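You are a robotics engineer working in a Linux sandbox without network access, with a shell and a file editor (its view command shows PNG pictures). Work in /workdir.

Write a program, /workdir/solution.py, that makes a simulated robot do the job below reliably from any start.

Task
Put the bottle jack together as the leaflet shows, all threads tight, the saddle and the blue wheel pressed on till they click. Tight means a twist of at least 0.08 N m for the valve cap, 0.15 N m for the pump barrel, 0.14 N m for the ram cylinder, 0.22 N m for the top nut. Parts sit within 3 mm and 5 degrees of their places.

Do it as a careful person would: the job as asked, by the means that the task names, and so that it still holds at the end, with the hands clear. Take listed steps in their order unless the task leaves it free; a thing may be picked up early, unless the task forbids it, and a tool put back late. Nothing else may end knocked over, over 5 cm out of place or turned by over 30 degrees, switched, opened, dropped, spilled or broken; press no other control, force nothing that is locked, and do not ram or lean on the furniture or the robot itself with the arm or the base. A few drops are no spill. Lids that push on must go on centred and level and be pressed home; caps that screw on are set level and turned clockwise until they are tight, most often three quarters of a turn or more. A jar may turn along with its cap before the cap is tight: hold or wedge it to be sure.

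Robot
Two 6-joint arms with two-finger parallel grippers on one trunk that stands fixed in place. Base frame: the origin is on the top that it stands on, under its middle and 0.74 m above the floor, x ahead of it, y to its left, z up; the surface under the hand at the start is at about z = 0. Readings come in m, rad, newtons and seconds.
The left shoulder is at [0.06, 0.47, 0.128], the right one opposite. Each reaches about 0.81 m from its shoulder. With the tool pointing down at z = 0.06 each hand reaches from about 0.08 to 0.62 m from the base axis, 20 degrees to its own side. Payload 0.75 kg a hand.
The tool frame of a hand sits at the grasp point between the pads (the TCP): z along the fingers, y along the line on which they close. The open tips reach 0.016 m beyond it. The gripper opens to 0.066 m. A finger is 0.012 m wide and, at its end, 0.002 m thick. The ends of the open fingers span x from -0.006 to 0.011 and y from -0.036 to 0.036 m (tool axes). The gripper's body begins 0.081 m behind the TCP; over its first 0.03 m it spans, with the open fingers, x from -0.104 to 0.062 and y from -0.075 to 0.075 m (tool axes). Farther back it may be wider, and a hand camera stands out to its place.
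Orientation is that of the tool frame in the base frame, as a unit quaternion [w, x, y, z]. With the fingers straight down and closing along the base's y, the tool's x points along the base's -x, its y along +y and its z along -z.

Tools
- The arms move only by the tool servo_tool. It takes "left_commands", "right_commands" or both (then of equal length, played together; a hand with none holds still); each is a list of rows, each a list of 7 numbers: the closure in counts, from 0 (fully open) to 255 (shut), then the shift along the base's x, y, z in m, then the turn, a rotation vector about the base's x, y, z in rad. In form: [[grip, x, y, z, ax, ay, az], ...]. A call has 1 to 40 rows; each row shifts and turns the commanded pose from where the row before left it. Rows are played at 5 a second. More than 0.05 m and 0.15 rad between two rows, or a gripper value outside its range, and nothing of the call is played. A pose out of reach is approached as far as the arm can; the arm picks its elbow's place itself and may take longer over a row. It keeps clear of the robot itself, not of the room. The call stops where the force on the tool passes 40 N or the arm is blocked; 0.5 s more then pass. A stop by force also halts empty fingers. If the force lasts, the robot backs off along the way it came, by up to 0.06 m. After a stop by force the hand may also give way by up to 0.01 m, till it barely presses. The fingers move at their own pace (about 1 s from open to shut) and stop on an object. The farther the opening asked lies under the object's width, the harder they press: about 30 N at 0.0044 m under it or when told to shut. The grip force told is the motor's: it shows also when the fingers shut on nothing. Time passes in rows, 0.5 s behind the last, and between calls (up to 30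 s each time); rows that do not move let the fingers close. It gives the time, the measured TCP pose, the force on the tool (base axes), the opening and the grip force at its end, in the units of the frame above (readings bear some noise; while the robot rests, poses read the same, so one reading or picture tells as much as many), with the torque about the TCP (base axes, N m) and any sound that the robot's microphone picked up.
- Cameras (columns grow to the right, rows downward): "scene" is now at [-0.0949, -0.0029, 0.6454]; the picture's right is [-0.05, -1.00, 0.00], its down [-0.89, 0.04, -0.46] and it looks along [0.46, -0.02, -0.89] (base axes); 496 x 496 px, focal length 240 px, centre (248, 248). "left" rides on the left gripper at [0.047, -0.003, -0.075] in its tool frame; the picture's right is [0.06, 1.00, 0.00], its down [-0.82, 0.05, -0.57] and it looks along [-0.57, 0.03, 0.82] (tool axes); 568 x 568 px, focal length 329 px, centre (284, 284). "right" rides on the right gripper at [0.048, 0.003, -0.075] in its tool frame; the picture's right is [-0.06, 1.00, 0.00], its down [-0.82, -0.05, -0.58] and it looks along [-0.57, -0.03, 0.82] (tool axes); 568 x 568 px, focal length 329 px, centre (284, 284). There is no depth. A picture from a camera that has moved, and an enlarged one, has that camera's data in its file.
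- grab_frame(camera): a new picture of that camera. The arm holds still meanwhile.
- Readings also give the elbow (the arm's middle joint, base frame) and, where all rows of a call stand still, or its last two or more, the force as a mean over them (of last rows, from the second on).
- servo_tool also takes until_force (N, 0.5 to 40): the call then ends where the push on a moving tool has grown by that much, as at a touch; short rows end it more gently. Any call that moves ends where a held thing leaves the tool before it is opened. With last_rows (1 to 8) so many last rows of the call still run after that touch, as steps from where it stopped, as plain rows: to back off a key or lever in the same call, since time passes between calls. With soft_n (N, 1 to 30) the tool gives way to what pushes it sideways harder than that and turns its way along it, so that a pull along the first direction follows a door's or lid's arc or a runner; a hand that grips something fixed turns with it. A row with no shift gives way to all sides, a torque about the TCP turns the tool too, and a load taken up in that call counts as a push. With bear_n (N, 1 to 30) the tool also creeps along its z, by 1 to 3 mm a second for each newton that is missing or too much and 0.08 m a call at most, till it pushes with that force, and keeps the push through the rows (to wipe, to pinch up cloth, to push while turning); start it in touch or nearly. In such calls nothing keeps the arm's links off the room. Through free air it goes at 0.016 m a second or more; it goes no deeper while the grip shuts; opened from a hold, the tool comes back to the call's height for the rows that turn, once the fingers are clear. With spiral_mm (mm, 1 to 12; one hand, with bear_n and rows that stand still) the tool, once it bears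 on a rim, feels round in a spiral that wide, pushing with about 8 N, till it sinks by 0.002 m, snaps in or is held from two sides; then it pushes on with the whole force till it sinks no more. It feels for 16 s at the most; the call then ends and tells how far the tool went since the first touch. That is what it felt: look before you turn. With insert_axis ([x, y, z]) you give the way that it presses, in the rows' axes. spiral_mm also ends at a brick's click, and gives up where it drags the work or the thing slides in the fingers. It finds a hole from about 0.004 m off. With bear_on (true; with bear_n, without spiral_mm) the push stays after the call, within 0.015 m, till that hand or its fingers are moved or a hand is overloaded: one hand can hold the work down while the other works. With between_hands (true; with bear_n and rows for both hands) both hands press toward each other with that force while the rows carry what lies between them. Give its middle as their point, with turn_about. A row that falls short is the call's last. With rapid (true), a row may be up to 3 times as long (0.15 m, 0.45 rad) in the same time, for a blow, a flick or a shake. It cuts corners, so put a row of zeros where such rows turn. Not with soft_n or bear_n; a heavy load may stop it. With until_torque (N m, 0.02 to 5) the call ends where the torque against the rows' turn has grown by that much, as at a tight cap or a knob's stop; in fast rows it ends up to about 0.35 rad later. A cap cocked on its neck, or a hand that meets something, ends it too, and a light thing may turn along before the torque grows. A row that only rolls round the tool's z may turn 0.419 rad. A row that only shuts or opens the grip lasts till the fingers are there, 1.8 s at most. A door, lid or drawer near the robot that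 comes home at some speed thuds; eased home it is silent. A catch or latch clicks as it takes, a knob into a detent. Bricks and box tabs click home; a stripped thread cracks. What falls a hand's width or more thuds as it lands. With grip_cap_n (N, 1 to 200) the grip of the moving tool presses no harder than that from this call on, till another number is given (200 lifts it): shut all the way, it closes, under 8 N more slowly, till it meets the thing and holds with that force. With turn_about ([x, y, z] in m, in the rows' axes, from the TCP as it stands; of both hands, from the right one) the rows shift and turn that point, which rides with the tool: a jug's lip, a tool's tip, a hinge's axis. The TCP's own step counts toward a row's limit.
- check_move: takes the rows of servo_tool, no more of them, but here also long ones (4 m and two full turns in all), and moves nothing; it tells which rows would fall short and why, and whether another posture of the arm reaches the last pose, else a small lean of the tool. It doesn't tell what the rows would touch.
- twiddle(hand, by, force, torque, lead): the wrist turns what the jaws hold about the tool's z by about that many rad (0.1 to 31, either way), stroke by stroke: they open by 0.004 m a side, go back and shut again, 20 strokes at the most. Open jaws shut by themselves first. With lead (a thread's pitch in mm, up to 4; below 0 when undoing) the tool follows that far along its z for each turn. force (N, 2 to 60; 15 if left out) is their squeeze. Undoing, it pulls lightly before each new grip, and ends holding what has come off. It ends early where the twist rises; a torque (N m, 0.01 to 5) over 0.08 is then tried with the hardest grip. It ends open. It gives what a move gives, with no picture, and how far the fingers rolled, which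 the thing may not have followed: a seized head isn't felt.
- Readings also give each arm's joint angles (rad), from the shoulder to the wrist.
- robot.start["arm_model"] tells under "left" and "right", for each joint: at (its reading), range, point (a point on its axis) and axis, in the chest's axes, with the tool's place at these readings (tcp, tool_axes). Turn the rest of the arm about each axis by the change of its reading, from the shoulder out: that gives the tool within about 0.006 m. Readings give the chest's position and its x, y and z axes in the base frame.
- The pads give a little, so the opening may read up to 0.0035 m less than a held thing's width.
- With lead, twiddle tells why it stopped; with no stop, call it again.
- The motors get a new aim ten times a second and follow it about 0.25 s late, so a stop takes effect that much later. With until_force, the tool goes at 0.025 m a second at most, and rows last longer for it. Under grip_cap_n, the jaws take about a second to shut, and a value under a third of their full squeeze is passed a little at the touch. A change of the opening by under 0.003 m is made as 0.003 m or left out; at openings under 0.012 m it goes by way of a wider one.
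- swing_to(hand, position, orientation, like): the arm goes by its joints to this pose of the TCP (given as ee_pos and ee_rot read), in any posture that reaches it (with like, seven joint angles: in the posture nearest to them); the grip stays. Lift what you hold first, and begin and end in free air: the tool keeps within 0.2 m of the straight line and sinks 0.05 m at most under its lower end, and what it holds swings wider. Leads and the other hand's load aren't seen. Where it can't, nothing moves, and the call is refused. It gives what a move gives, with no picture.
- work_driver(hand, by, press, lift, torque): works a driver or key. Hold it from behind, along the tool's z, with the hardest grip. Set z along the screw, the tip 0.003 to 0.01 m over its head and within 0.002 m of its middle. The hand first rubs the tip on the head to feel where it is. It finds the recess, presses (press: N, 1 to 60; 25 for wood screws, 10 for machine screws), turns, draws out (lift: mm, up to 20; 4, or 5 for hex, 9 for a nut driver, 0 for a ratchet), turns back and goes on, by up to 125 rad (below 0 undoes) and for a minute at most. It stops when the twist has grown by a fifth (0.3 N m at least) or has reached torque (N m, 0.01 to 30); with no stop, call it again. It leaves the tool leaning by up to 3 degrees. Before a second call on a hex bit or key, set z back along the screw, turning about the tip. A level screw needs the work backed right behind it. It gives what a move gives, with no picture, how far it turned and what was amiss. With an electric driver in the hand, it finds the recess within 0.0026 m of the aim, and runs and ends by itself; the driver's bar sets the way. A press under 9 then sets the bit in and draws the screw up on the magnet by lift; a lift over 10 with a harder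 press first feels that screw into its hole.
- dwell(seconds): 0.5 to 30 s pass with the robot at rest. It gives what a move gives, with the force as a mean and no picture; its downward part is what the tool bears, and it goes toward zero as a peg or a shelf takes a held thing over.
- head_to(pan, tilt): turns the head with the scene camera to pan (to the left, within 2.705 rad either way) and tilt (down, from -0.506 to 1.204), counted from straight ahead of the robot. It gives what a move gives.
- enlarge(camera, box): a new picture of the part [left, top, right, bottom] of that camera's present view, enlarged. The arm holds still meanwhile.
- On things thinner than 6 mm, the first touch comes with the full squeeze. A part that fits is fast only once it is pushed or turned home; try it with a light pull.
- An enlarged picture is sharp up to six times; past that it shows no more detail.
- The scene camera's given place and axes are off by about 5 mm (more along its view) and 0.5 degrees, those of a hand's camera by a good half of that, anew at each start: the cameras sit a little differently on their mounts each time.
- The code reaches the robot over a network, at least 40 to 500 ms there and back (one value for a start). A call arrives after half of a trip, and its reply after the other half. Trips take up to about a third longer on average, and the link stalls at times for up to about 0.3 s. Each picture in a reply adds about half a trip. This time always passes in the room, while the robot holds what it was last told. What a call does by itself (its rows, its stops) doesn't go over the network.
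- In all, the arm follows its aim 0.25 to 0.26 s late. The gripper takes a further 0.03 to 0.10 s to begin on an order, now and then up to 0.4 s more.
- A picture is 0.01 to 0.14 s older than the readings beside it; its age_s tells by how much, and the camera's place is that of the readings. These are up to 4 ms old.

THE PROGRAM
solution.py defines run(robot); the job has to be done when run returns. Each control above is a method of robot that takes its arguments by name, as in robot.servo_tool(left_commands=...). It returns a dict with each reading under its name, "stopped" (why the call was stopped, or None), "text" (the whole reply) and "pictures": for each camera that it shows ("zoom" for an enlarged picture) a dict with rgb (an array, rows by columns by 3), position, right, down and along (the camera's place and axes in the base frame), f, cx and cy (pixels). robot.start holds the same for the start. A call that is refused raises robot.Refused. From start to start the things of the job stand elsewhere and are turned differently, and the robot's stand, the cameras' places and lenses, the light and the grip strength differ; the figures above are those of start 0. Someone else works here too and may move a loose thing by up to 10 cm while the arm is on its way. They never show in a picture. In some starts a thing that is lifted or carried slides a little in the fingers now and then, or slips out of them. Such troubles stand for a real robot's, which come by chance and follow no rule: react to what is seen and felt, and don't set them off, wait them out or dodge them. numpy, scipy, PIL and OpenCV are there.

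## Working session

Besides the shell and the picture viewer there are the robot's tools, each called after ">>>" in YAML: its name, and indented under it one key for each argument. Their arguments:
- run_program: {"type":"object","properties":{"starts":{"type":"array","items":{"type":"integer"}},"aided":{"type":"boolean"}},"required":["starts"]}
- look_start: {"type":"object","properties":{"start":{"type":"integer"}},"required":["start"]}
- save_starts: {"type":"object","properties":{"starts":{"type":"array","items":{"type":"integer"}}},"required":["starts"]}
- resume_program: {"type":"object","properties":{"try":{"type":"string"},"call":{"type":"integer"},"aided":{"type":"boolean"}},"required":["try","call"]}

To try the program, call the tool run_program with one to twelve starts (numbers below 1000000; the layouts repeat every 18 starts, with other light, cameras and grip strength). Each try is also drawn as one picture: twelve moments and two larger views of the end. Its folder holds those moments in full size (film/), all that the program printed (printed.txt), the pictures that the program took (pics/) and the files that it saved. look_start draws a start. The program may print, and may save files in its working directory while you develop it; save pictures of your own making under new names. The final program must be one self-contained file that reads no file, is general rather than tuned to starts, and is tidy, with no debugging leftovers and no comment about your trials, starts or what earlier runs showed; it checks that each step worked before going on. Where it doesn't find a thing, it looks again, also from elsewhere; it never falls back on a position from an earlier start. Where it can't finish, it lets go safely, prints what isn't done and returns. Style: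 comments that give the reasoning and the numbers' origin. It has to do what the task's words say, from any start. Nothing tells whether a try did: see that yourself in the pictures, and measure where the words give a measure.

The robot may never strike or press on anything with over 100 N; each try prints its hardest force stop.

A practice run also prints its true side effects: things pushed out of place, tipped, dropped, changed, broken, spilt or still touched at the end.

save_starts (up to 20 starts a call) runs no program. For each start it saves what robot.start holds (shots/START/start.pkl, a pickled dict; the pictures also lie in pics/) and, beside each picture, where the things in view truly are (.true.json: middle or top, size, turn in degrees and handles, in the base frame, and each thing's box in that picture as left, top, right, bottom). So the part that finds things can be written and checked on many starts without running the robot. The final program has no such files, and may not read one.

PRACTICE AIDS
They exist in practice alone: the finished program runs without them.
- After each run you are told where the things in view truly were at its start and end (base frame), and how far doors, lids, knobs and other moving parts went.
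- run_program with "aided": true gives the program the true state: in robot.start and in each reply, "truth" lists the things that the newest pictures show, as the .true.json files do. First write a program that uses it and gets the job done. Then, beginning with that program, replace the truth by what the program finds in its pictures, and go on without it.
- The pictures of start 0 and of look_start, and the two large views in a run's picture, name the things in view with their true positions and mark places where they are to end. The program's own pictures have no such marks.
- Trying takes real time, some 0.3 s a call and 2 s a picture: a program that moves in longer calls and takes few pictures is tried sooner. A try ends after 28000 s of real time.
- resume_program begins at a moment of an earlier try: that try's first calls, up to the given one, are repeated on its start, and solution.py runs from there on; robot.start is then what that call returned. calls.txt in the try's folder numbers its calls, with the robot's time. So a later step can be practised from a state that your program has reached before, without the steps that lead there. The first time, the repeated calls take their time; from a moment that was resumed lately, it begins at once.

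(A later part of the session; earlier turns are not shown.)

```bash
cd /workdir/dev; sed -n 421,840p m9*.py
```

```text
                raise Trouble("the %s has swivelled in the fingers" % seat.kind)
            self.advance(arm, tool, out, back)
        for _ in range(4):
            left, aside = self.miss(arm, tool, out)
            if aside > 0.5 * MM:
                arm.step_to(shifted(tool, out * max(left - 0.5 * MM, seat.depth + 0.7 * MM)))
                log("trim", state(arm, tool, out))
        return tool

    @staticmethod
    def miss(arm, tool, out):
        """How far the load's leading end is from where it is with the tool at that pose: along the way in, and across it."""
        end = arm.load[1][:3, 3]
        off = carry(arm.T, end) - carry(tool, end)
        return off @ out, np.linalg.norm(np.cross(off, out))

    def advance(self, arm, tool, out, back, tries=2):
        """Go in till the tool is that far back from a pose. Steps that all go the same way leave the joints' friction
        as it is, so each takes out what the last one strayed by. It ends where the hand doesn't follow."""
        left, stuck = self.miss(arm, tool, out)[0], 0
        for _ in range(40):
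            if left < back + MM or stuck == tries:
                break
            was = left
            arm.step_to(shifted(tool, out * max(back, left - np.clip(0.4 * (left - back), 0.003, 0.014))))
            left = self.miss(arm, tool, out)[0]
            stuck = stuck + 1 if left > was - 0.7 * MM else 0
            log("advance", state(arm, tool, out))

    def push_in(self, arm, seat, tool):
        """Push the load in lightly. Where it catches on a rim, feel round for the way in. Gives how far it is short of its seat."""
        out = self.base.T[:3, :3] @ seat.way

        def left():
            return self.miss(arm, tool, out)[0]

        # Under the spiral's 8 N a washer or a spring would swivel out of the fingers.
        frail = seat.kind in ("washer", "spring")
        self.advance(arm, tool, out, seat.depth - 0.003, tries=1 if frail else 2)
        for radius in (0, 1.7, 2.5, 3.3, 4) if frail else (0, 3, 4):
            if radius and frail:
                reply = self.circle(arm, radius * MM)
                log("circle", state(arm, tool, out, reply))
            elif radius:
                reply = self.bear(arm, -out, 8, spiral_mm=radius)
                log("spiral", state(arm, tool, out, reply))
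            was = np.inf
            for _ in range(12):
                if left() > was - 0.5 * MM:
                    break
                was = left()
                # A push strays sideways, so a long bore is followed in steps once the part is in it.
                if seat.short + 0.02 < was < seat.depth - 0.008:
                    self.advance(arm, tool, out, seat.short + 0.01)
                reply = self.bear(arm, -out, 2 if frail else 4, 1 + np.clip(left() - seat.short, 0, 0.016) / 0.016)
                log("bear", state(arm, tool, out, reply))
            if self.miss(arm, tool, out)[1] > 0.007:   # it has slid off beside its seat
                break
            # Fingers that have taken a valve low meet the port first; let go, it drops the rest.
            if left() < seat.short + (7 if seat.kind == "valve" else 2.5) * MM:
                return left()
        raise Trouble("the %s does not go in" % seat.kind)

    def push_lever_home(self, arm, seat, tool):
        """Slide the lever along the fork's floor up to its back wall, which brings the holes in line.
        Where its nose catches in a hole of the fork, it tries again nearer to either side."""
        out, across = self.base.T[:3, :2].T
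        home, left = shifted(tool, -out * np.linalg.norm(seat.entry - seat.T) + Z * self.miss(arm, tool, Z)[0]), 0
        self.ease(arm)
        for aside in (0, 1.5, -1.5, 3, -3):
            lane = shifted(home, across * aside * MM)
            if aside:
                arm.step_to(shifted(lane, out * (left + 0.002)))
            self.advance(arm, lane, out, 0)
            reply = self.bear(arm, -out, 3, 2)
            log("home", aside, state(arm, home, out, reply))
            left = self.miss(arm, home, out)[0]
            if left < 2.2 * MM:
                return
        raise Trouble("the lever does not go home")

    def withdraw(self, arm, seat):
        """Get a hand clear of whatever it was at, with its load if it has one."""
        if arm.load:
            out = self.base.T[:3, :3] @ seat.way
            off = (arm.T @ arm.load[1] - self.base.T @ seat.entry)[:3, 3]
            start, far = arm.T, seat.clear + 0.02 - off @ out
            if np.linalg.norm(np.cross(off, out)) > 0.015 or far < 0:
                out, far = Z, max(0, 0.05 - carry(arm.T @ arm.load[1], skin_of(arm.load[0].kind))[:, 2].min())
            self.ease(arm)
            arm.jolted = True
            for by in np.arange(0.005, far + 0.01, 0.012):
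                arm.step_to(shifted(start, out * by))
        elif self.room(arm).clearance(arm.q, arm.width) < 0.012 or arm.T[2, 3] < 0.15:
            self.let_go(arm)

    def insert(self, seat):
        """Fetch the part and put it on its seat. Gives the arm, which still holds it, and its tool's pose."""
        for last in (False, False, True):
            arm, tool = self.fetch(seat)
            tool, thing = self.bring(arm, seat, tool), arm.load[0]
            self.clicks = arm.clicks
            if seat.kind == "seal":   # there is no room for a finger between it and its spigot, so it drops the last bit
                arm.step_to(shifted(tool, Z * seat.short))
                log("lowered", state(arm, tool, Z))
                return arm, tool
            short = self.push_in(arm, seat, tool)
            # The cylinder's ends look alike, but only one has a thread. The other sinks to the floor of the ring.
            if seat.kind != "cylinder" or short > 0.4 * seat.short or not thing.either_way or last:
                return arm, tool
            self.withdraw(arm, seat)
            self.set_down(arm)
            thing.T, thing.either_way = thing.T @ overturned(EITHER_WAY["cylinder"]), False

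    def free_roll(self, arm, tool, width):
        """How far the open hand can roll back and forth from that pose, within its range and without touching."""
        room, q, roll = self.room(arm), arm.joints(tool), np.eye(6)[5]

        def free(angle):
            return leeway(q + roll * angle) > 0 and room.clearance(q + roll * angle, width, enough=0.005, tips=False) > 2 * MM

        return [max([0, *itertools.takewhile(free, sign * np.arange(0.04, HALF, 0.04))], key=abs) for sign in (-1, 1)]

    def screw(self, arm, seat, tool):
        """Turn the part till it is tight, in strokes as long as there is room for."""
        kind, (torque, pitch) = seat.kind, SCREWED[seat.kind]
        size, (station, *_) = HOLDS[kind]
        width = min(OPEN, (size + (18 if kind == "nut" else 12)) * MM)
        thread = FULL * seat.short / (pitch * MM)

        def rolled(T, angle, down=0.0):
            return T @ pose(PAD + Z * down, Z * angle) @ pose(-PAD)

        # Each stroke starts with the pads squarely on the part's axis.
        square = self.base.T @ seat.T @ hold_on(Hold(station))
        square = rolled(square, yaw_of(inv(square) @ tool))
        low, high = self.free_roll(arm, square, width)
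        low, high = min(low, -stroke(kind) / 2), max(high, stroke(kind) / 2)
        low = max(low, min(-HALF / 2, high - HALF) - 0.6 * (kind == "nut"))
        flats = FULL / 6 if kind == "nut" else 0.01   # the fingers must come back onto the nut's flats
        log("strokes", low, high)
        self.ease(arm)
        arm.load, turned, stops, firm = None, 0, 0, 0
        for _ in range(int(2.5 * thread / min(high - low, HALF)) + 8):
            back = low + (turned - low) % flats
            start = rolled(square, back, min(0, turned / thread - 1) * seat.short)
            arm.grip(width)
            arm.follow([np.r_[arm.q[:5], arm.joints(start)[5]]], speed=0.08, rapid=True)
            arm.settle_at(start, 1.2 * MM, PAD, tries=4)
            arm.grip(0)
            if abs(arm.width - size * MM) > (8 if kind == "nut" else 3.5) * MM:
                raise Trouble("the fingers did not close on the %s" % kind)
            # A stop takes a quarter of a second, so the end of the thread is neared slowly.
            by, brisk = min(high - back, HALF), 0.9 * thread - turned
            by, speed = (min(by, brisk), 0.035) if brisk > 0.3 and not stops else (by, 0.01)
            before, roll, twist = arm.T, arm.q[5], arm.twist
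            reply = arm.follow([arm.joints(rolled(before, angle, angle / thread * seat.short + MM))
                                for angle in np.linspace(0, by, 12)[1:]], speed, until_torque=1.5 * torque)
            gain = arm.q[5] - roll
            turned += gain
            if gain > 0.3:
                square = shifted(square, self.off_axis(before, arm.T, square))
            log("stroke", turned, "twist", twist, arm.twist, "off", step_between(start, before)[:3] * 1e3, (carry(arm.T, PAD) - carry(before, PAD)) * 1e3, "sq", (carry(square, PAD) - carry(self.base.T, seat.T[:3, 3]))[:2] * 1e3, arm.force, arm.width * 1e3, (reply["stopped"] or "")[:20], reply["text"].count("heard"))
            # One stop might be a rub. The thread is at its end when a fresh grip gets no farther than
            # the pads and joints give; thrice, if it should be longer than it has been so far.
            stops = stops + 1 if reply["stopped"] else 0
            firm = firm + 1 if stops and gain < 0.45 else 0
            if stops >= 2 and firm >= (1 if turned > 0.75 * thread else 3):
                return arm.grip(width)
            if turned > 2 * thread:
                break
        raise Trouble("the %s does not get tight" % kind)

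    @staticmethod
    def off_axis(before, after, square):
        """By how much to shift the hand for its next stroke. The last one went round the part's true axis, which
        moves if the base does, and ended with that axis between the pads. Along them, it may lie on their middle 2.5 mm."""
        R, (a, b, aimed) = (after @ inv(before))[:2, :2], (carry(T, PAD)[:2] for T in (before, after, square))
        along = before[:2, 0] @ (np.linalg.solve(np.eye(2) - R, b - R @ a) - aimed)
        shifts = 0.7 * (along - np.clip(along, -1.5 * MM, MM)), 0.8 * after[:2, 1] @ (b - aimed)
        return np.r_[np.c_[before[:2, 0], after[:2, 1]] @ np.clip(shifts, -2 * MM, 2 * MM), 0]

    def reach_over(self, seat, station, width, leans=(0,)):
        """Bring an empty hand over a part that is on its seat. Gives the arm, and its tool's pose for that place on the part."""
        site = seat_site(rooms_of(self, self.bodies()), Seat(seat.kind, seat.T[:3, 3] / MM, 20), self.base)
        site.width = width
        cost, tool, arm = min(((*site.best(arm, Hold(station, lean * DEG)), arm) for arm in self.arms.values() for lean in leans),
                              key=lambda offer: offer[0] + 0.3 * np.linalg.norm(offer[2].T[:3, 3] - site.T[:3, 3]))
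        if cost == np.inf:
            raise Trouble("no hand can get at the %s" % seat.kind)
        log("reach over", seat.kind, cost, arm.side, (inv(self.base.T) @ tool)[:2, 0])
        hold = inv(self.base.T) @ tool
        self.park(self.other(arm))
        self.travel(arm, arm.joints(drawn_back(tool, 0.045)))
        arm.grip(opening(width))
        return arm, self.check_base(arm, arm.look()) @ hold

    def centre_seal(self, arm, tool, off):
        """Close the fingers round a seal that lies off its spigot by that much, as nearly along that as there is room
        for. tool has its tips on the seal's seat. On the tank, they reach under that for a side that hangs down.
        Gives the tool's pose as it has been turned, or None if the seal jams the fingers."""
        room, tips = self.room(arm), carry(tool, TIPS)
        low, aside = Z * (0.002 if tips[2] < 0.05 else -0.006), 0.5 * off
        tools = [pose(tips + low, Z * roll) @ pose(-tips) @ tool for roll in np.arange(-90, 91, 15) * DEG]
        ways = [(T, arm.joints(shifted(T, aside))) for T in tools if np.linalg.norm(off) > 2.2 * MM]
        tool = max((T for T, q in ways if leeway(q) > 0 and room.clearance(q, OPEN, enough=MM) > 0.5 * MM),
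                   key=lambda T: abs(T[:3, 1] @ off), default=shifted(tool, low))
        arm.follow([np.r_[arm.q[:5], arm.joints(tool)[5]]])
        for height in (0.018, 0):
            arm.settle_at(shifted(tool, aside + Z * height), 1.5 * MM)
        arm.settle_at(tool, 0.8 * MM)
        arm.grip(0.053)
        log("centred", off * 1e3, tool[:2, 1], (arm.T - tool)[:3, 3] * 1e3, arm.width * 1e3, arm.force)
        closed = arm.width < 54.7 * MM
        arm.grip(0.062)
        arm.step_to(shifted(tool, Z * 0.022 - low))
        return shifted(tool, -low) if closed else None

    def tamp_seal(self, arm, tool, shift):
        """Press the seal down with both tips on its wall, that many mm to one side of its
        middle if there is room. Gives how high over its seat they end, and leaves them over it."""
        room, width = self.room(arm), 2 * WALL * MM - MM
        for shift in shift * np.array([1, 0.8, 0.6, 0]):
            at, width = nudged(tool, [shift * MM, 0, 0, 0, 0, 0]), (2 * np.sqrt(WALL ** 2 - shift ** 2) - 1) * MM
            if room.clearance(arm.joints(shifted(at, Z * 0.004)), width, enough=MM, tips=False) > 0:
                break
        arm.grip(width)
        arm.settle_at(shifted(at, Z * 0.019), 0.6 * MM)
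        height = self.press(arm, at, 24)
        log("pressed", shift, height * 1e3)
        for by in (0.01, 0.022):
            arm.step_to(shifted(at, Z * by))
        return height

    def press_seal(self, arm, seat):
        """Centre the seal on its spigot and press it down, till the tips end its thickness of 4 mm over
        its seat and it is not seen to lie aside. One that has jammed askew is rocked free. Tells whether it is home."""
        lie, height = self.look_at(seat, arm), 0
        for _ in range(4):
            arm, tool = self.reach_over(seat, 10, 0.056)
            tool = shifted(tool, carry(self.base.T, seat.T[:3, 3]) - carry(tool, TIPS))
            tool = self.centre_seal(arm, tool, np.zeros(3) if lie is None else self.base.T[:3, :2] @ lie[:2, 3])
            shifts, height = (17, -17, 0) if height > 6.5 * MM else (0,), 0
            for shift in () if tool is None else shifts:
                height = self.tamp_seal(arm, tool, shift)
            self.draw_back(arm)
            lie = self.look_at(seat, arm)
            if 2.5 * MM < height < 6.5 * MM and (lie is None or np.linalg.norm(lie[:2, 3]) < 2.2 * MM):
                return True
            if lie is None and height < 2.5 * MM:
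                break
        return False

    def click(self, arm, seat):
        """Press the part on till it clicks, which takes up to 25 N: in the fingers, and where they slide on it, with their tips."""
        for force in (12, 19) if arm and arm.load else ():
            if arm.clicks == self.clicks:
                reply = self.bear(arm, -Z, force, 2.4)
                log("press", force, state2(arm, arm.T, Z, reply))
        if arm and arm.clicks > self.clicks:
            return arm
        if arm:
            self.let_go(arm)
        top = 2 * middle(SHAPE[seat.kind])[2]
        arm, tool = self.reach_over(seat, top / MM + 7, 0.006, (0, 15, -15, 30, -30))
        tool = shifted(tool, carry(self.base.T @ seat.T, Z * top) - carry(tool, TIPS))
        arm.grip(0.006)
        arm.settle_at(shifted(tool, Z * (seat.short + 0.004)))
        clicks = arm.clicks
        height = self.press(arm, tool, 32, lambda: arm.clicks > clicks)
        log("tips", height * 1e3, arm.clicks - clicks)
        # One that has clicked before stays silent, but then the tips get down to its seated height.
        if arm.clicks == clicks and height > 0.7 * seat.short:
            raise Trouble("the %s does not click" % seat.kind)
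        return arm

    def how_it_lies(self, arm, seat, pic):
        """How well a picture shows the part at its seat, and its pose in the seat's axes. A seal
        may also lie level on top of its spigot, be jammed on it, or hang down on one side."""
        base = inv(pic.T) @ self.check_base(arm, pic)
        others, home, trials = [(self.base.solids, base)] + arm.in_view(), base @ seat.T, []
        amiss = [pose(Z * 0.01)] + [pose(rot=Z * side) @ pose((off * MM, 0, 3.5 * MM), Y * tilt * DEG)
                                    for off, tilt in ((2, 8), (5.5, 14)) for side in np.arange(0, FULL, FULL / 6)]
        for start, play in [(np.eye(4), 0.6)] + [(T, 1.5) for T in amiss if seat.kind == "seal"]:
            T = prior = home @ start
            for reach in (8, 4):
                T, share, _ = fit(pic, SHAPE[seat.kind], T, [play * MM, play * MM, 2.5 * MM, 2 * play * DEG, 2 * play * DEG, 20 * DEG],
                                  others, reach, prior)
            trials.append((share, inv(home) @ T))
        best = max(trials, key=lambda trial: trial[0])
        log("seated", seat.kind, trials[0][0], best[0], best[1][:3, 3] * 1e3, np.arccos(min(1, best[1][2, 2])) / DEG, pic=pic, Tc=home @ best[1], base=base, kind=seat.kind, n=len(self.to_fit), mount=arm.mount, width=arm.width)
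        return max(trials, key=lambda trial: trial[0])

    def look_at(self, seat, arm):
        """The part's pose in its seat's axes, or None if it is not seen there. The hand that has just left it looks
        first; where that leaves doubt, the nearer hand looks from two sides. Up to 45 % of its outline may find edges
        at an empty seat in one view, but hardly in most."""
        place, views = carry(self.base.T @ seat.T, middle(SHAPE[seat.kind])), []
        for along in [None] * bool(arm) + [unit(self.base.T[:3, :3] @ [0, side, -1.5]) for side in (1, -1)]:
            if along is not None:
                arm = self.nearer_arm(place)
            pic = arm.look() if along is None else self.go_and_look(arm, place, 0.16, along)
            with contextlib.suppress(Trouble):
                views += [self.how_it_lies(arm, seat, pic)] if pic else []
            if views and views[-1][0] > 0.5:
                return views[-1][1]
        if not views:
            raise Trouble("the base is not where it was")
        if np.median([share for share, _ in views]) > 0.38:
            return max(views, key=lambda view: view[0])[1]
        return None

    def fit_part(self, seat):
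        arm = None
        if not self.placed:
            arm, tool = self.insert(seat)
            self.placed = True
        if seat.kind in SCREWED:
            if arm is None:
                arm, tool = self.reach_over(seat, HOLDS[seat.kind][1][0], HOLDS[seat.kind][0] * MM)
            self.screw(arm, seat, tool)
        elif seat.kind in CLICKED:
            arm = self.click(arm, seat)
        elif seat.kind == "tank" and arm:
            self.bear(arm, -Z, 12, 2)   # firmly onto its seal
        elif seat.kind == "lever" and arm:
            self.push_lever_home(arm, seat, tool)
        if arm:
            self.let_go(arm)
        if not (self.press_seal(arm, seat) if seat.kind == "seal" else self.look_at(seat, arm) is not None):
            self.placed = False
            raise Trouble("the %s is not on its seat" % seat.kind)
        self.base.fitted = self.base.fitted + seat.solids
        self.to_fit.pop(0)
        self.placed = False
        for arm in self.arms.values():
            arm.mishaps.clear()

    def recover(self, seat, regrip):
        """After a trouble: get clear, and find out where everything is."""
        for arm in self.arms.values():
            if not self.parked(arm):
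                self.last_seen = arm.T[:3, 3]
                arm.mishaps.append(arm.T)
                self.placed &= not arm.load
                self.withdraw(arm, seat)
        self.refresh()
        for arm in self.arms.values():
            if heavy(arm) or arm.load and regrip:
                self.set_down(arm)
        self.measure_base()
        if seat.kind != "seal" and (self.placed or seat.kind in self.missing()):
            self.placed = self.look_at(seat, None) is not None
        self.search(any_rest=True)
        # A thin seal is hard to tell from the edges of its seat. If it is nowhere else, the fingers feel for it there.
        self.placed |= seat.kind == "seal" and "seal" in self.missing()

    def work(self):
        """Go through the steps. A step that goes wrong is tried again from what is then seen."""
        failures, settled = 0, False
        while self.to_fit:
            seat = self.to_fit[0]
            try:
                if failures:
                    self.recover(seat, regrip=failures % 2 == 0)
                if not settled and not any(arm.load for arm in self.arms.values()):
                    self.place_base()
                    settled = True
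                    save(self, "placed")  # DEV
                self.fit_part(seat)
                failures = 0
                save(self, str(len(STEPS) - len(self.to_fit) - 1))  # DEV
            except Trouble as trouble:
                print("Trouble with the %s: %s." % (seat.kind, trouble))
                log("TROUBLE", trouble)
                failures, settled = failures + 1, False
                save(self, "trouble%d" % Spy.calls)  # DEV
                if failures > 7 or max(arm.clock for arm in self.arms.values()) > PATIENCE:
                    raise

    def leave(self):
        """End with empty hands that are clear of everything. A load for which
        there is no good place is lowered till it touches, and let go there."""
        for arm in self.arms.values():
            with contextlib.suppress(Trouble):
                if self.to_fit and not self.parked(arm):
                    self.withdraw(arm, self.to_fit[0])
                if arm.load:
                    self.set_down(arm)
            with contextlib.suppress(Trouble):
                if arm.load:
                    self.park(arm)
                    for _ in range(4):
                        self.bear(arm, -Z, 3, 6)
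                    self.let_go(arm)
                self.park(arm)


def run(robot):
    robot = Spy(robot)  # DEV
    job = Job(robot)
    try:
        job = begin(job)  # DEV
        job.survey() if job.base.T is None else None  # DEV
        job.work()
        print("The jack is put together.")
    except (Trouble, robot.Refused) as trouble:
        print("Stopped, as %s. Not fitted: %s." % (trouble, ", ".join(seat.kind for seat in job.to_fit)))
    if job.base.T is not None:
        job.leave()
```

```bash
cd /workdir/dev; cat m5*.py m2*.py
```

```text
# ---------------------------------------------------------------- the arms
# Lengths and ranges are those of robot.start["arm_model"]. Angles about a link's own length count
# the same way round for both arms here; the left arm reads them with the other sign.

SHOULDER = {"left": pose((0.06, 0.47, 0.128)), "right": pose((0.06, -0.47, 0.128))}
UPPER_ARM, FOREARM, HAND = np.array([0.06, 0, 0.3]), 0.3, 0.1997
CRANK = np.arctan2(UPPER_ARM[0], UPPER_ARM[2])
# The ranges less what the joints may be misread by. Elbow and wrist also stay clear of being
# straight, where a small step of the tool would take a large one of the joints.
LOWEST = np.array([-2.9, -1.7, CRANK + 0.4, -2.9, 0.3, -2.9])
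HIGHEST = np.array([2.9, 1.12, 2.9, 2.9, 2.08, 2.9])
DOWN = turn(Y * np.pi)   # the tool's axes when it points straight down


def links(shoulder, q):
    """The elbow, the wrist and the tool's pose at these joint angles."""
    upper = shoulder[:3, :3] @ turn(Z * q[0]) @ turn(Y * q[1])
    lower = upper @ turn(Y * q[2])
    tool = lower @ turn(Z * q[3]) @ turn(Y * q[4]) @ turn(Z * q[5])
    elbow = shoulder[:3, 3] + upper @ UPPER_ARM
    wrist = elbow + lower[:, 2] * FOREARM
    return elbow, wrist, pose(wrist + tool[:, 2] * HAND, tool)


def tool_at(shoulder, q):
    return links(shoulder, q)[2]


def joints_for(shoulder, T):
    """The joint angles for a pose of the tool, with the elbow up. Out of reach, the elbow is straight."""
    T = inv(shoulder) @ T
    x, y, z = T[:3, 3] - T[:3, 2] * HAND
    upper = np.linalg.norm(UPPER_ARM)
    bend = np.arccos(np.clip((x * x + y * y + z * z - upper ** 2 - FOREARM ** 2) / (2 * upper * FOREARM), -1, 1))
    lift = np.arctan2(np.hypot(x, y), z) - np.arctan2(FOREARM * np.sin(bend), upper + FOREARM * np.cos(bend))
    waist = np.arctan2(y, x)
    R = (turn(Z * waist) @ turn(Y * (lift + bend))).T @ T[:3, :3]
    return np.array([waist, lift - CRANK, bend + CRANK, np.arctan2(R[1, 2], R[0, 2]),
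                     np.arccos(np.clip(R[2, 2], -1, 1)), np.arctan2(R[2, 1], -R[2, 0])])


def leeway(q):
    """How far the joints are from their bounds; negative beyond them."""
    return min(np.min(q - LOWEST), np.min(HIGHEST - q))


def row_between(A, B):
    return np.r_[B[:3, 3] - A[:3, 3], turn_of(B[:3, :3] @ A[:3, :3].T)]


OPEN = 66 * MM
STILL = np.zeros(6)
# By how much its aim must lead a joint before it slides, from small steps to and fro.
STICTION = np.array([3.5, 12, 9, 2.5, 4.5, 2.5]) * 1e-3
HANG = 1.2 * DEG   # by how much the hand hangs under a fresh aim, as the joints give


class Trouble(Exception):
    """A step went otherwise than it should."""


class Arm:
    """One arm. Its joints are misread by constant offsets, and both it and its camera are mounted a little
    otherwise than told; once that is known, q and T are its true angles and the tool's true pose."""

    def __init__(self, robot, side):
        self.robot, self.side = robot, side
        self.shoulder, self.offsets = SHOULDER[side], np.zeros(6)
        self.closure = 0
        self.load = None          # the thing in the fingers, and its pose in the tool's axes
        self.hold = None          # how it was taken
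        self.jolted = False       # whether it has since been tilted or has met something
        self.push = 0             # the force that the hand was last told to bear down with
        self.clicks = 0
        self.mishaps = []         # the tool's poses at which the present step has gone wrong
        self.note(robot.start)
        self.aim_afresh()
        self.told_mount = inv(self.T) @ Picture(robot.start["pictures"][side]).T
        self.mount = self.told_mount

    def note(self, reply):
        w, *xyz = reply[self.side + "_ee_rot"]
        self.read = joints_for(SHOULDER[self.side], pose(reply[self.side + "_ee_pos"], Rotation.from_quat([*xyz, w]).as_matrix()))
        self.clock, self.width = reply["clock"], reply[self.side + "_width"]
        self.force = np.array(reply.get(self.side + "_mean force", reply[self.side + "_force"]))
        self.twist = reply[self.side + "_moment"] @ self.T[:3, 2]
        self.clicks += any(sound in reply.get("text", "") for sound in ("snap", "click"))
        return reply

    @property
    def q(self):
        return self.read + self.offsets

    @property
    def T(self):
        return tool_at(self.shoulder, self.q)

    def joints(self, T):
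        return joints_for(self.shoulder, T)

    def aim_afresh(self):
        """At the start and after a stop, the robot aims at where its hand is."""
        self.lead = np.zeros(6)   # how far each joint's aim is from where it would rest without friction
        self.aimed = turn(-HANG * turn(Z * self.read[0]) @ Y) @ tool_at(SHOULDER[self.side], self.read)[:3, :3]

    @property
    def slant(self):
        """The turn from the tool's axes as they are read to those that the rows have added up to."""
        return self.aimed @ tool_at(SHOULDER[self.side], self.read)[:3, :3].T

    def aim_for(self, q):
        """The pose to aim at for these true angles, but for a steady shift. The slant comes
        from the joints' give, so it must stay in the arm's plane when the hand rolls."""
        T, waist = tool_at(SHOULDER[self.side], q - self.offsets), turn(Z * (q - self.q)[0])
        return pose(T[:3, 3], waist @ self.slant @ waist.T @ T[:3, :3])

    def look(self):
        """A picture from the hand's camera, with the camera's true pose. The joints creep on after a
        move and a picture is older than its readings, so the arm first comes to rest."""
        self.play([STILL] * 2)
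        pic = Picture(self.robot.grab_frame(camera=self.side)["pictures"][self.side])
        self.read = pic.read = joints_for(SHOULDER[self.side], pic.T @ inv(self.told_mount))
        pic.T = self.T @ self.mount
        return pic

    def in_view(self, load=True):
        """The fingers and what they hold, as bodies in the camera's axes."""
        bodies = [(finger_solids(round(self.width / MM)), inv(self.mount))]
        if load and self.load:
            bodies.append((SHAPE[self.load[0].kind], inv(self.mount) @ self.load[1]))
        return bodies

    def play(self, steps, **options):
        """Play rows of shifts and turns, in as many calls as it takes."""
        rows = [[int(self.closure), *map(float, step)] for step in steps]
        for first in range(0, len(rows), 40):
            reply = self.note(self.robot.servo_tool(**{self.side + "_commands": rows[first:first + 40]}, **options))
            for row in rows[first:first + 40]:
                self.aimed = turn(row[4:]) @ self.aimed
            if reply["stopped"] or np.linalg.norm(turn_of(self.slant)) > 12 * DEG:
                self.aim_afresh()
            if self.load and (self.width < 0.3 * HOLDS[self.load[0].kind][0] * MM or "left the tool" in (reply["stopped"] or "")):
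                (thing, held), self.load = self.load, None
                thing.T = self.T @ held
                raise Trouble("the %s slipped out of the fingers" % thing.kind)
            if reply["stopped"]:
                if "spiral_mm" in options or "until_torque" in options or "left the tool" in reply["stopped"]:
                    break
                raise Trouble("the %s arm was %s" % (self.side, reply["stopped"]))
        return reply

    def follow(self, way, speed=0.03, **options):
        """Go by a list of joint angles, starting and ending gently. speed is in m a row; the tool
        turns by 4 rad for each m of that, which keeps under the 0.15 rad that a row may have. A nearly
        straight elbow goes slowly, as its friction reads as a large force then."""
        way = np.array([self.q, *way])
        fine = np.vstack([np.linspace(a, b, int(np.abs(b - a).max() / 0.02) + 1, endpoint=False)
                          for a, b in zip(way, way[1:])] + [way[-1]])
        poses = [self.aim_for(q) for q in fine]
        steps = np.array([row_between(a, b) for a, b in zip(poses, poses[1:])])
        elbow = np.abs(np.diff(fine[:, 2])) * 0.35 / np.maximum(fine[1:, 2] - CRANK, 0.4) ** 2
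        lengths = [np.linalg.norm(steps[:, :3], axis=1), np.linalg.norm(steps[:, 3:], axis=1) / 4, elbow]
        done = np.r_[0, np.cumsum(np.max(lengths, axis=0) + 1e-9)]
        count = int(done[-1] / speed) + 1
        pace = np.convolve(np.ones(count), np.ones(min(count, 3)))
        marks = np.r_[0, np.cumsum(pace)] / pace.sum() * done[-1]
        stops = np.array([np.interp(marks, done, joint) for joint in fine.T]).T
        poses = [self.aim_for(q) for q in stops]
        steps = [row_between(a, b) for a, b in zip(poses, poses[1:])]
        reply = self.play(steps, **options)
        for change in () if reply["stopped"] else np.diff(stops, axis=0):
            self.lead = np.clip(self.lead + change, -STICTION, STICTION)
        return reply

    def line_to(self, T, speed=0.015):
        """Take the tool straight to a pose."""
        start = self.T
        count = int(max(np.linalg.norm((T - start)[:3, 3]) / 0.005, np.linalg.norm(turn_of(inv(start) @ T)) / 0.1)) + 1
        return self.follow([self.joints(between(start, T, k / count)) for k in range(count + 1)], speed)

    def shift_aim(self, change, **options):
        """Shift the joints' aims by these angles."""
        row = row_between(self.aim_for(self.q), self.aim_for(self.q + change))
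        count = int(max(np.linalg.norm(row[:3]) / 0.015, np.linalg.norm(row[3:]) / 0.08)) + 1
        return self.play([row / count] * count, **options)

    def step_to(self, T, **options):
        """One short step to a pose, aiming each joint that is to move ahead by its stiction.
        Gives by how much the joints fell short, beyond that."""
        change, before = self.joints(T) - self.q, self.read
        lead = 0.8 * STICTION * np.clip(change / 0.004, -1, 1)
        self.shift_aim(change + lead - self.lead, **options)
        lead += change - (self.read - before)
        self.lead = np.clip(lead, -STICTION, STICTION)
        return lead - self.lead

    def settle_at(self, T, within=1.0 * MM, point=(0, 0, 0.015), tries=6):
        """Step toward a pose until a point that rides with the tool is where it should be. A force
        beyond what friction shows means that the hand has come down on something; it then eases off."""
        wound, force = np.zeros(6), max(6, self.force[2])
        for _ in range(tries):
            if self.off(T, point) < within:
                break
            wound += self.step_to(T)
            if self.force[2] > force + 12:
                log("landed", self.force, (self.T - T)[:3, 3] * 1e3)
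                self.shift_aim(-wound)
                break
        return self.off(T, point) < within

    def off(self, T, point):
        """How far the tool is from a pose; a degree counts like a millimetre."""
        return max(np.linalg.norm(carry(self.T, point) - carry(T, point)),
                   np.linalg.norm(turn_of(inv(T) @ self.T)) * MM / DEG)

    def open_to(self, width):
        """Set the opening for the rows to come."""
        self.closure = round(255 * np.clip(1 - width / OPEN, 0, 1))

    def grip(self, width, **options):
        self.open_to(width)
        return self.play([STILL], **options)


# ---------------------------------------------------------------- the parts
# All sizes are in mm, measured in enlarged camera pictures. A round part has its own z along its
# axis, pointing away from the place that it goes into, and its origin in the end that goes first.

TABLE, RED, STEEL, BLACK, BRASS, BLUE, COPPER, PAPER, FINGER = range(9)

PLATE = 18.0
PORTS = [(-67, 29), (-67, -29)]
RING, STUD, WHEEL_STUD = (-27, 0), (65, 0), (55, -33)
PIVOT = (23, 0, 93)
FORK = 14.4   # half the outer width of the fork
RACK = [("seal", (0, 0, 0)), ("seal", (-80, 0, 0)), ("washer", (58, -17, 0))]


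def rod(stuff, radius, z0, z1, chamfer=0.0, at=(0, 0, 0), rot=None):
    top = [(radius, z1 - chamfer), (radius - chamfer, z1)] if chamfer else [(radius, z1)]
    return Lathe(stuff, [(0, z0), (radius, z0), *top, (0, z1)], at, rot)


def tube(stuff, inner, outer, z0, z1, at=(0, 0, 0)):
    return Lathe(stuff, [(inner, z0), (outer, z0), (outer, z1), (inner, z1), (inner, z0)], at)


def spot(radius, at, rot=None):
    """A hole, drawn as a dark disc."""
    return Lathe(BLACK, [(radius, 0.05), (0, 0.05)], at, rot)


def base_solids():
    edge, top = rounded(86.7, 46.7, 11.7), rounded(85.7, 45.7, 10.7)
    solids = [prism(RED, edge, 1, PLATE - 1),
              Block(RED, [(*p, PLATE - 1) for p in edge], [(*p, PLATE) for p in top]),
              box(RED, 10.4, 33.6, -FORK, FORK, PLATE, 82.1), box(RED, 10.4, 13.4, -9.1, 9.1, 82.1, 97.4),
              tube(STEEL, 16.45, 21.5, PLATE, 29.2, (*RING, 0)),
              rod(STEEL, 6.9, PLATE, 30.8, at=(*STUD, 0)), spot(1.8, (*STUD, 30.8)),
              rod(RED, 8, PLATE, 22.3, at=(*WHEEL_STUD, 0)), rod(STEEL, 4, 22.3, 32.7, at=(*WHEEL_STUD, 0))]
    for side, port in zip((1, -1), PORTS):
        solids += [rod(RED, 12.9, PLATE, 23.1, at=(*port, 0)), tube(STEEL, 6.3, 10.35, 23.1, 31.7, (*port, 0)),
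                   box(RED, 10.4, 33.6, *sorted((side * 9.1, side * FORK)), 82.1, 101.7),
                   spot(4.2, (PIVOT[0], side * FORK, PIVOT[2]), -side * X * np.pi / 2),
                   spot(4.2, (PIVOT[0], side * 9.1, PIVOT[2]), side * X * np.pi / 2)]
    return solids


def polygon(n, radius):
    return [(radius * np.cos(a), radius * np.sin(a)) for a in np.arange(n) * 2 * np.pi / n]


def hole(radius, at, rot=None):
    """A hole of no sure colour."""
    return Lathe(TABLE, [(radius, 0.05), (0, 0.05)], at, rot)


SHAPE = {
    "base": base_solids(),
    "valve": [rod(BRASS, 6, 0.4, 10.2), rod(BLACK, 6.05, 10.2, 12.2), rod(BRASS, 6, 12.2, 23.6, 1)],
    "cap": [Lathe(STEEL, [(0, 21), (10.6, 21), (10.6, 0), (14.4, 0), (14.4, 23.5), (12.9, 25), (0, 25)])],
    "washer": [tube(COPPER, 7.4, 13.9, 0.2, 2.2)],
    "barrel": [tube(STEEL, 7.2, 12.8, 0.2, 13), tube(STEEL, 5.4, 12.8, 13, 35.8), tube(STEEL, 5.4, 8, 35.8, 40.8)],
    "seal": [tube(BLACK, 22, 27.25, 0.5, 4.5)],
    "cylinder": [tube(STEEL, 11.6, 16, 0.6, 114.4)],
    "ram": [rod(STEEL, 11, 0, 136.4, 1), rod(STEEL, 6, 136.4, 146, 1)],
    "tank": [tube(RED, 22, 25.45, 0.4, 25), rod(BRASS, 25.45, 25, 59), rod(RED, 25.45, 59, 80), hole(16.6, (0, 0, 80)),
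             tube(RED, 16.6, 25.45, 80, 84.5), tube(RED, 16.6, 20.5, 84.5, 89.5)],
    "nut": [tube(STEEL, 16.4, 27.2, 0.2, 3.5), prism(STEEL, polygon(6, 26.7), 3.5, 25.9), spot(11.6, (0, 0, 25.9))],
    "wheel": [rod(BLUE, 12.4, 0, 16.6)],
    "saddle": [rod(BLACK, 15.9, 0, 16, 1.4)],
    "spring": [tube(BLACK, 9, 11.2, 0.4, 19.4)],
    "plunger": [rod(STEEL, 5, 0.3, 35.6), rod(STEEL, 12.4, 35.6, 41.7, 0.8)],
    "lever": [box(BLACK, -8.7, 8.7, -7.9, 7.9, 0, 69), rod(BLACK, 9.4, 69, 107), hole(6.5, (0, 0, 107)),
              hole(4.5, (0, 7.9, 9), -X * np.pi / 2), hole(4.5, (0, -7.9, 9), X * np.pi / 2)],
    "pin": [rod(STEEL, 3.9, 0.3, 34.3), rod(BRASS, 10.3, 34.3, 55.7)],
    "handle": [rod(STEEL, 6, 0.3, 80), rod(RED, 11.25, 80, 163.5, 1.5)],
    # The rack, about its inner seal: the board, two rails under each seal, the washer's peg and a socket.
    "rack": [box(TABLE, -112, 117, -40, 40, 0, 6), *(box(TABLE, x - 3, x + 3, -35, 35, 6, 16) for x in (-93, -67, -13, 13)),
             rod(TABLE, 10, 6, 16, at=(58, -17, 0)), rod(TABLE, 5, 16, 23, at=(58, -17, 0)), rod(TABLE, 11, 6, 32, at=(100, 22, 0))],
    # An A3 sheet on a stand that leans back by 30 degrees.
    "leaflet": [Block(PAPER, [(0, -210, 0), (150, -210, 0), (150, 210, 0), (0, 210, 0)],
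                      [(148, -210, 257), (152, -210, 257), (152, 210, 257), (148, 210, 257)])],
}


def lying(length, radius, other=None):
    """How a round part lies, with its middle over the origin and its z along x. With other, it
    rests on that radius at its own origin and on the first one at its far end."""
    other = radius if other is None else other
    slope = np.arctan2(radius - other, length)
    return pose((-length / 2 * MM, 0, other * MM), Y * (np.pi / 2 - slope))


def standing(height=0.0):
    return pose((0, 0, height * MM))


def overturned(length):
    return pose((0, 0, length * MM), X * np.pi)


# The ways in which each kind rests, each with the turn after which it looks the same (0: any).
# The first is how it is laid out for the job; the others occur after a fall.
FULL, HALF = 2 * np.pi, np.pi
RESTS = {
    "base": [(standing(), FULL)],
    "valve": [(standing(), 0), (lying(24, 6), HALF)],
    "cap": [(standing(), 0), (lying(25, 14), FULL), (overturned(25), 0)],
    "washer": [(standing(16), 0), (standing(), 0)],
    "barrel": [(lying(41, 12.6), FULL), (standing(), 0), (overturned(41), 0)],
    "seal": [(standing(16), 0), (standing(), 0)],
    "cylinder": [(lying(115, 15.6), HALF), (standing(), 0)],
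    "ram": [(standing(), 0), (lying(146, 11), FULL)],
    "tank": [(standing(), 0), (lying(90, 25), FULL), (overturned(90), 0)],
    "nut": [(standing(), FULL / 6), (overturned(26), FULL / 6), (lying(26, 27), FULL)],
    "wheel": [(standing(), 0), (lying(16.6, 12), FULL), (overturned(16.6), 0)],
    "saddle": [(standing(), 0), (lying(16, 15.5), FULL), (overturned(16), 0)],
    "spring": [(standing(), 0), (lying(20, 11), HALF)],
    "plunger": [(standing(), 0), (lying(36, 12.4, 5), FULL), (overturned(42), 0)],
    "lever": [(lying(107, 9.2), FULL)],
    "pin": [(lying(56, 9.8), FULL), (overturned(56), 0)],
    "handle": [(lying(165, 11), FULL)],
}
# The parts whose ends look alike, with their lengths.
EITHER_WAY = {"spring": 20, "seal": 5, "washer": 2.4, "valve": 24, "cylinder": 115}


@functools.lru_cache(64)
def finger_solids(width):
    """Both fingers at an opening (mm), in the tool's axes. Each row: z, back and front x, inner and outer y from the
    half opening. The inner faces draw apart behind the tips, so the fingers pinch with their ends."""
    sections = [(16.6, -1.7, 8.4, 0, 1.3), (-30, -18, 17.5, 4.5, 22.5), (-44, -25, 27, 5.9, 27),
                (-52, -27, 28.5, 6.7, 28), (-75, -21, 21, 7, 28)]
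    solids = []
    for side in (1, -1):
        rings = [[(x, side * (width / 2 + y), z) for x, y in ((x0, y0), (x1, y0), (x1, y1), (x0, y1))]
                 for z, x0, x1, y0, y1 in sections]
        solids += [Block(FINGER, a, b) for a, b in zip(rings, rings[1:])]
    return solids


# The gripper's body, its camera, the bracket across from that, and the wrist, in the tool's axes.
PALM = [box(FINGER, -22, 22, -78, 78, -95, -72), box(FINGER, -35, 35, -75, 75, -115, -95),
        box(FINGER, 35, 62, -22, 22, -115, -70), box(FINGER, -115, -35, -32, 32, -130, -90),
        box(FINGER, -38, 38, -38, 38, -165, -115)]
```

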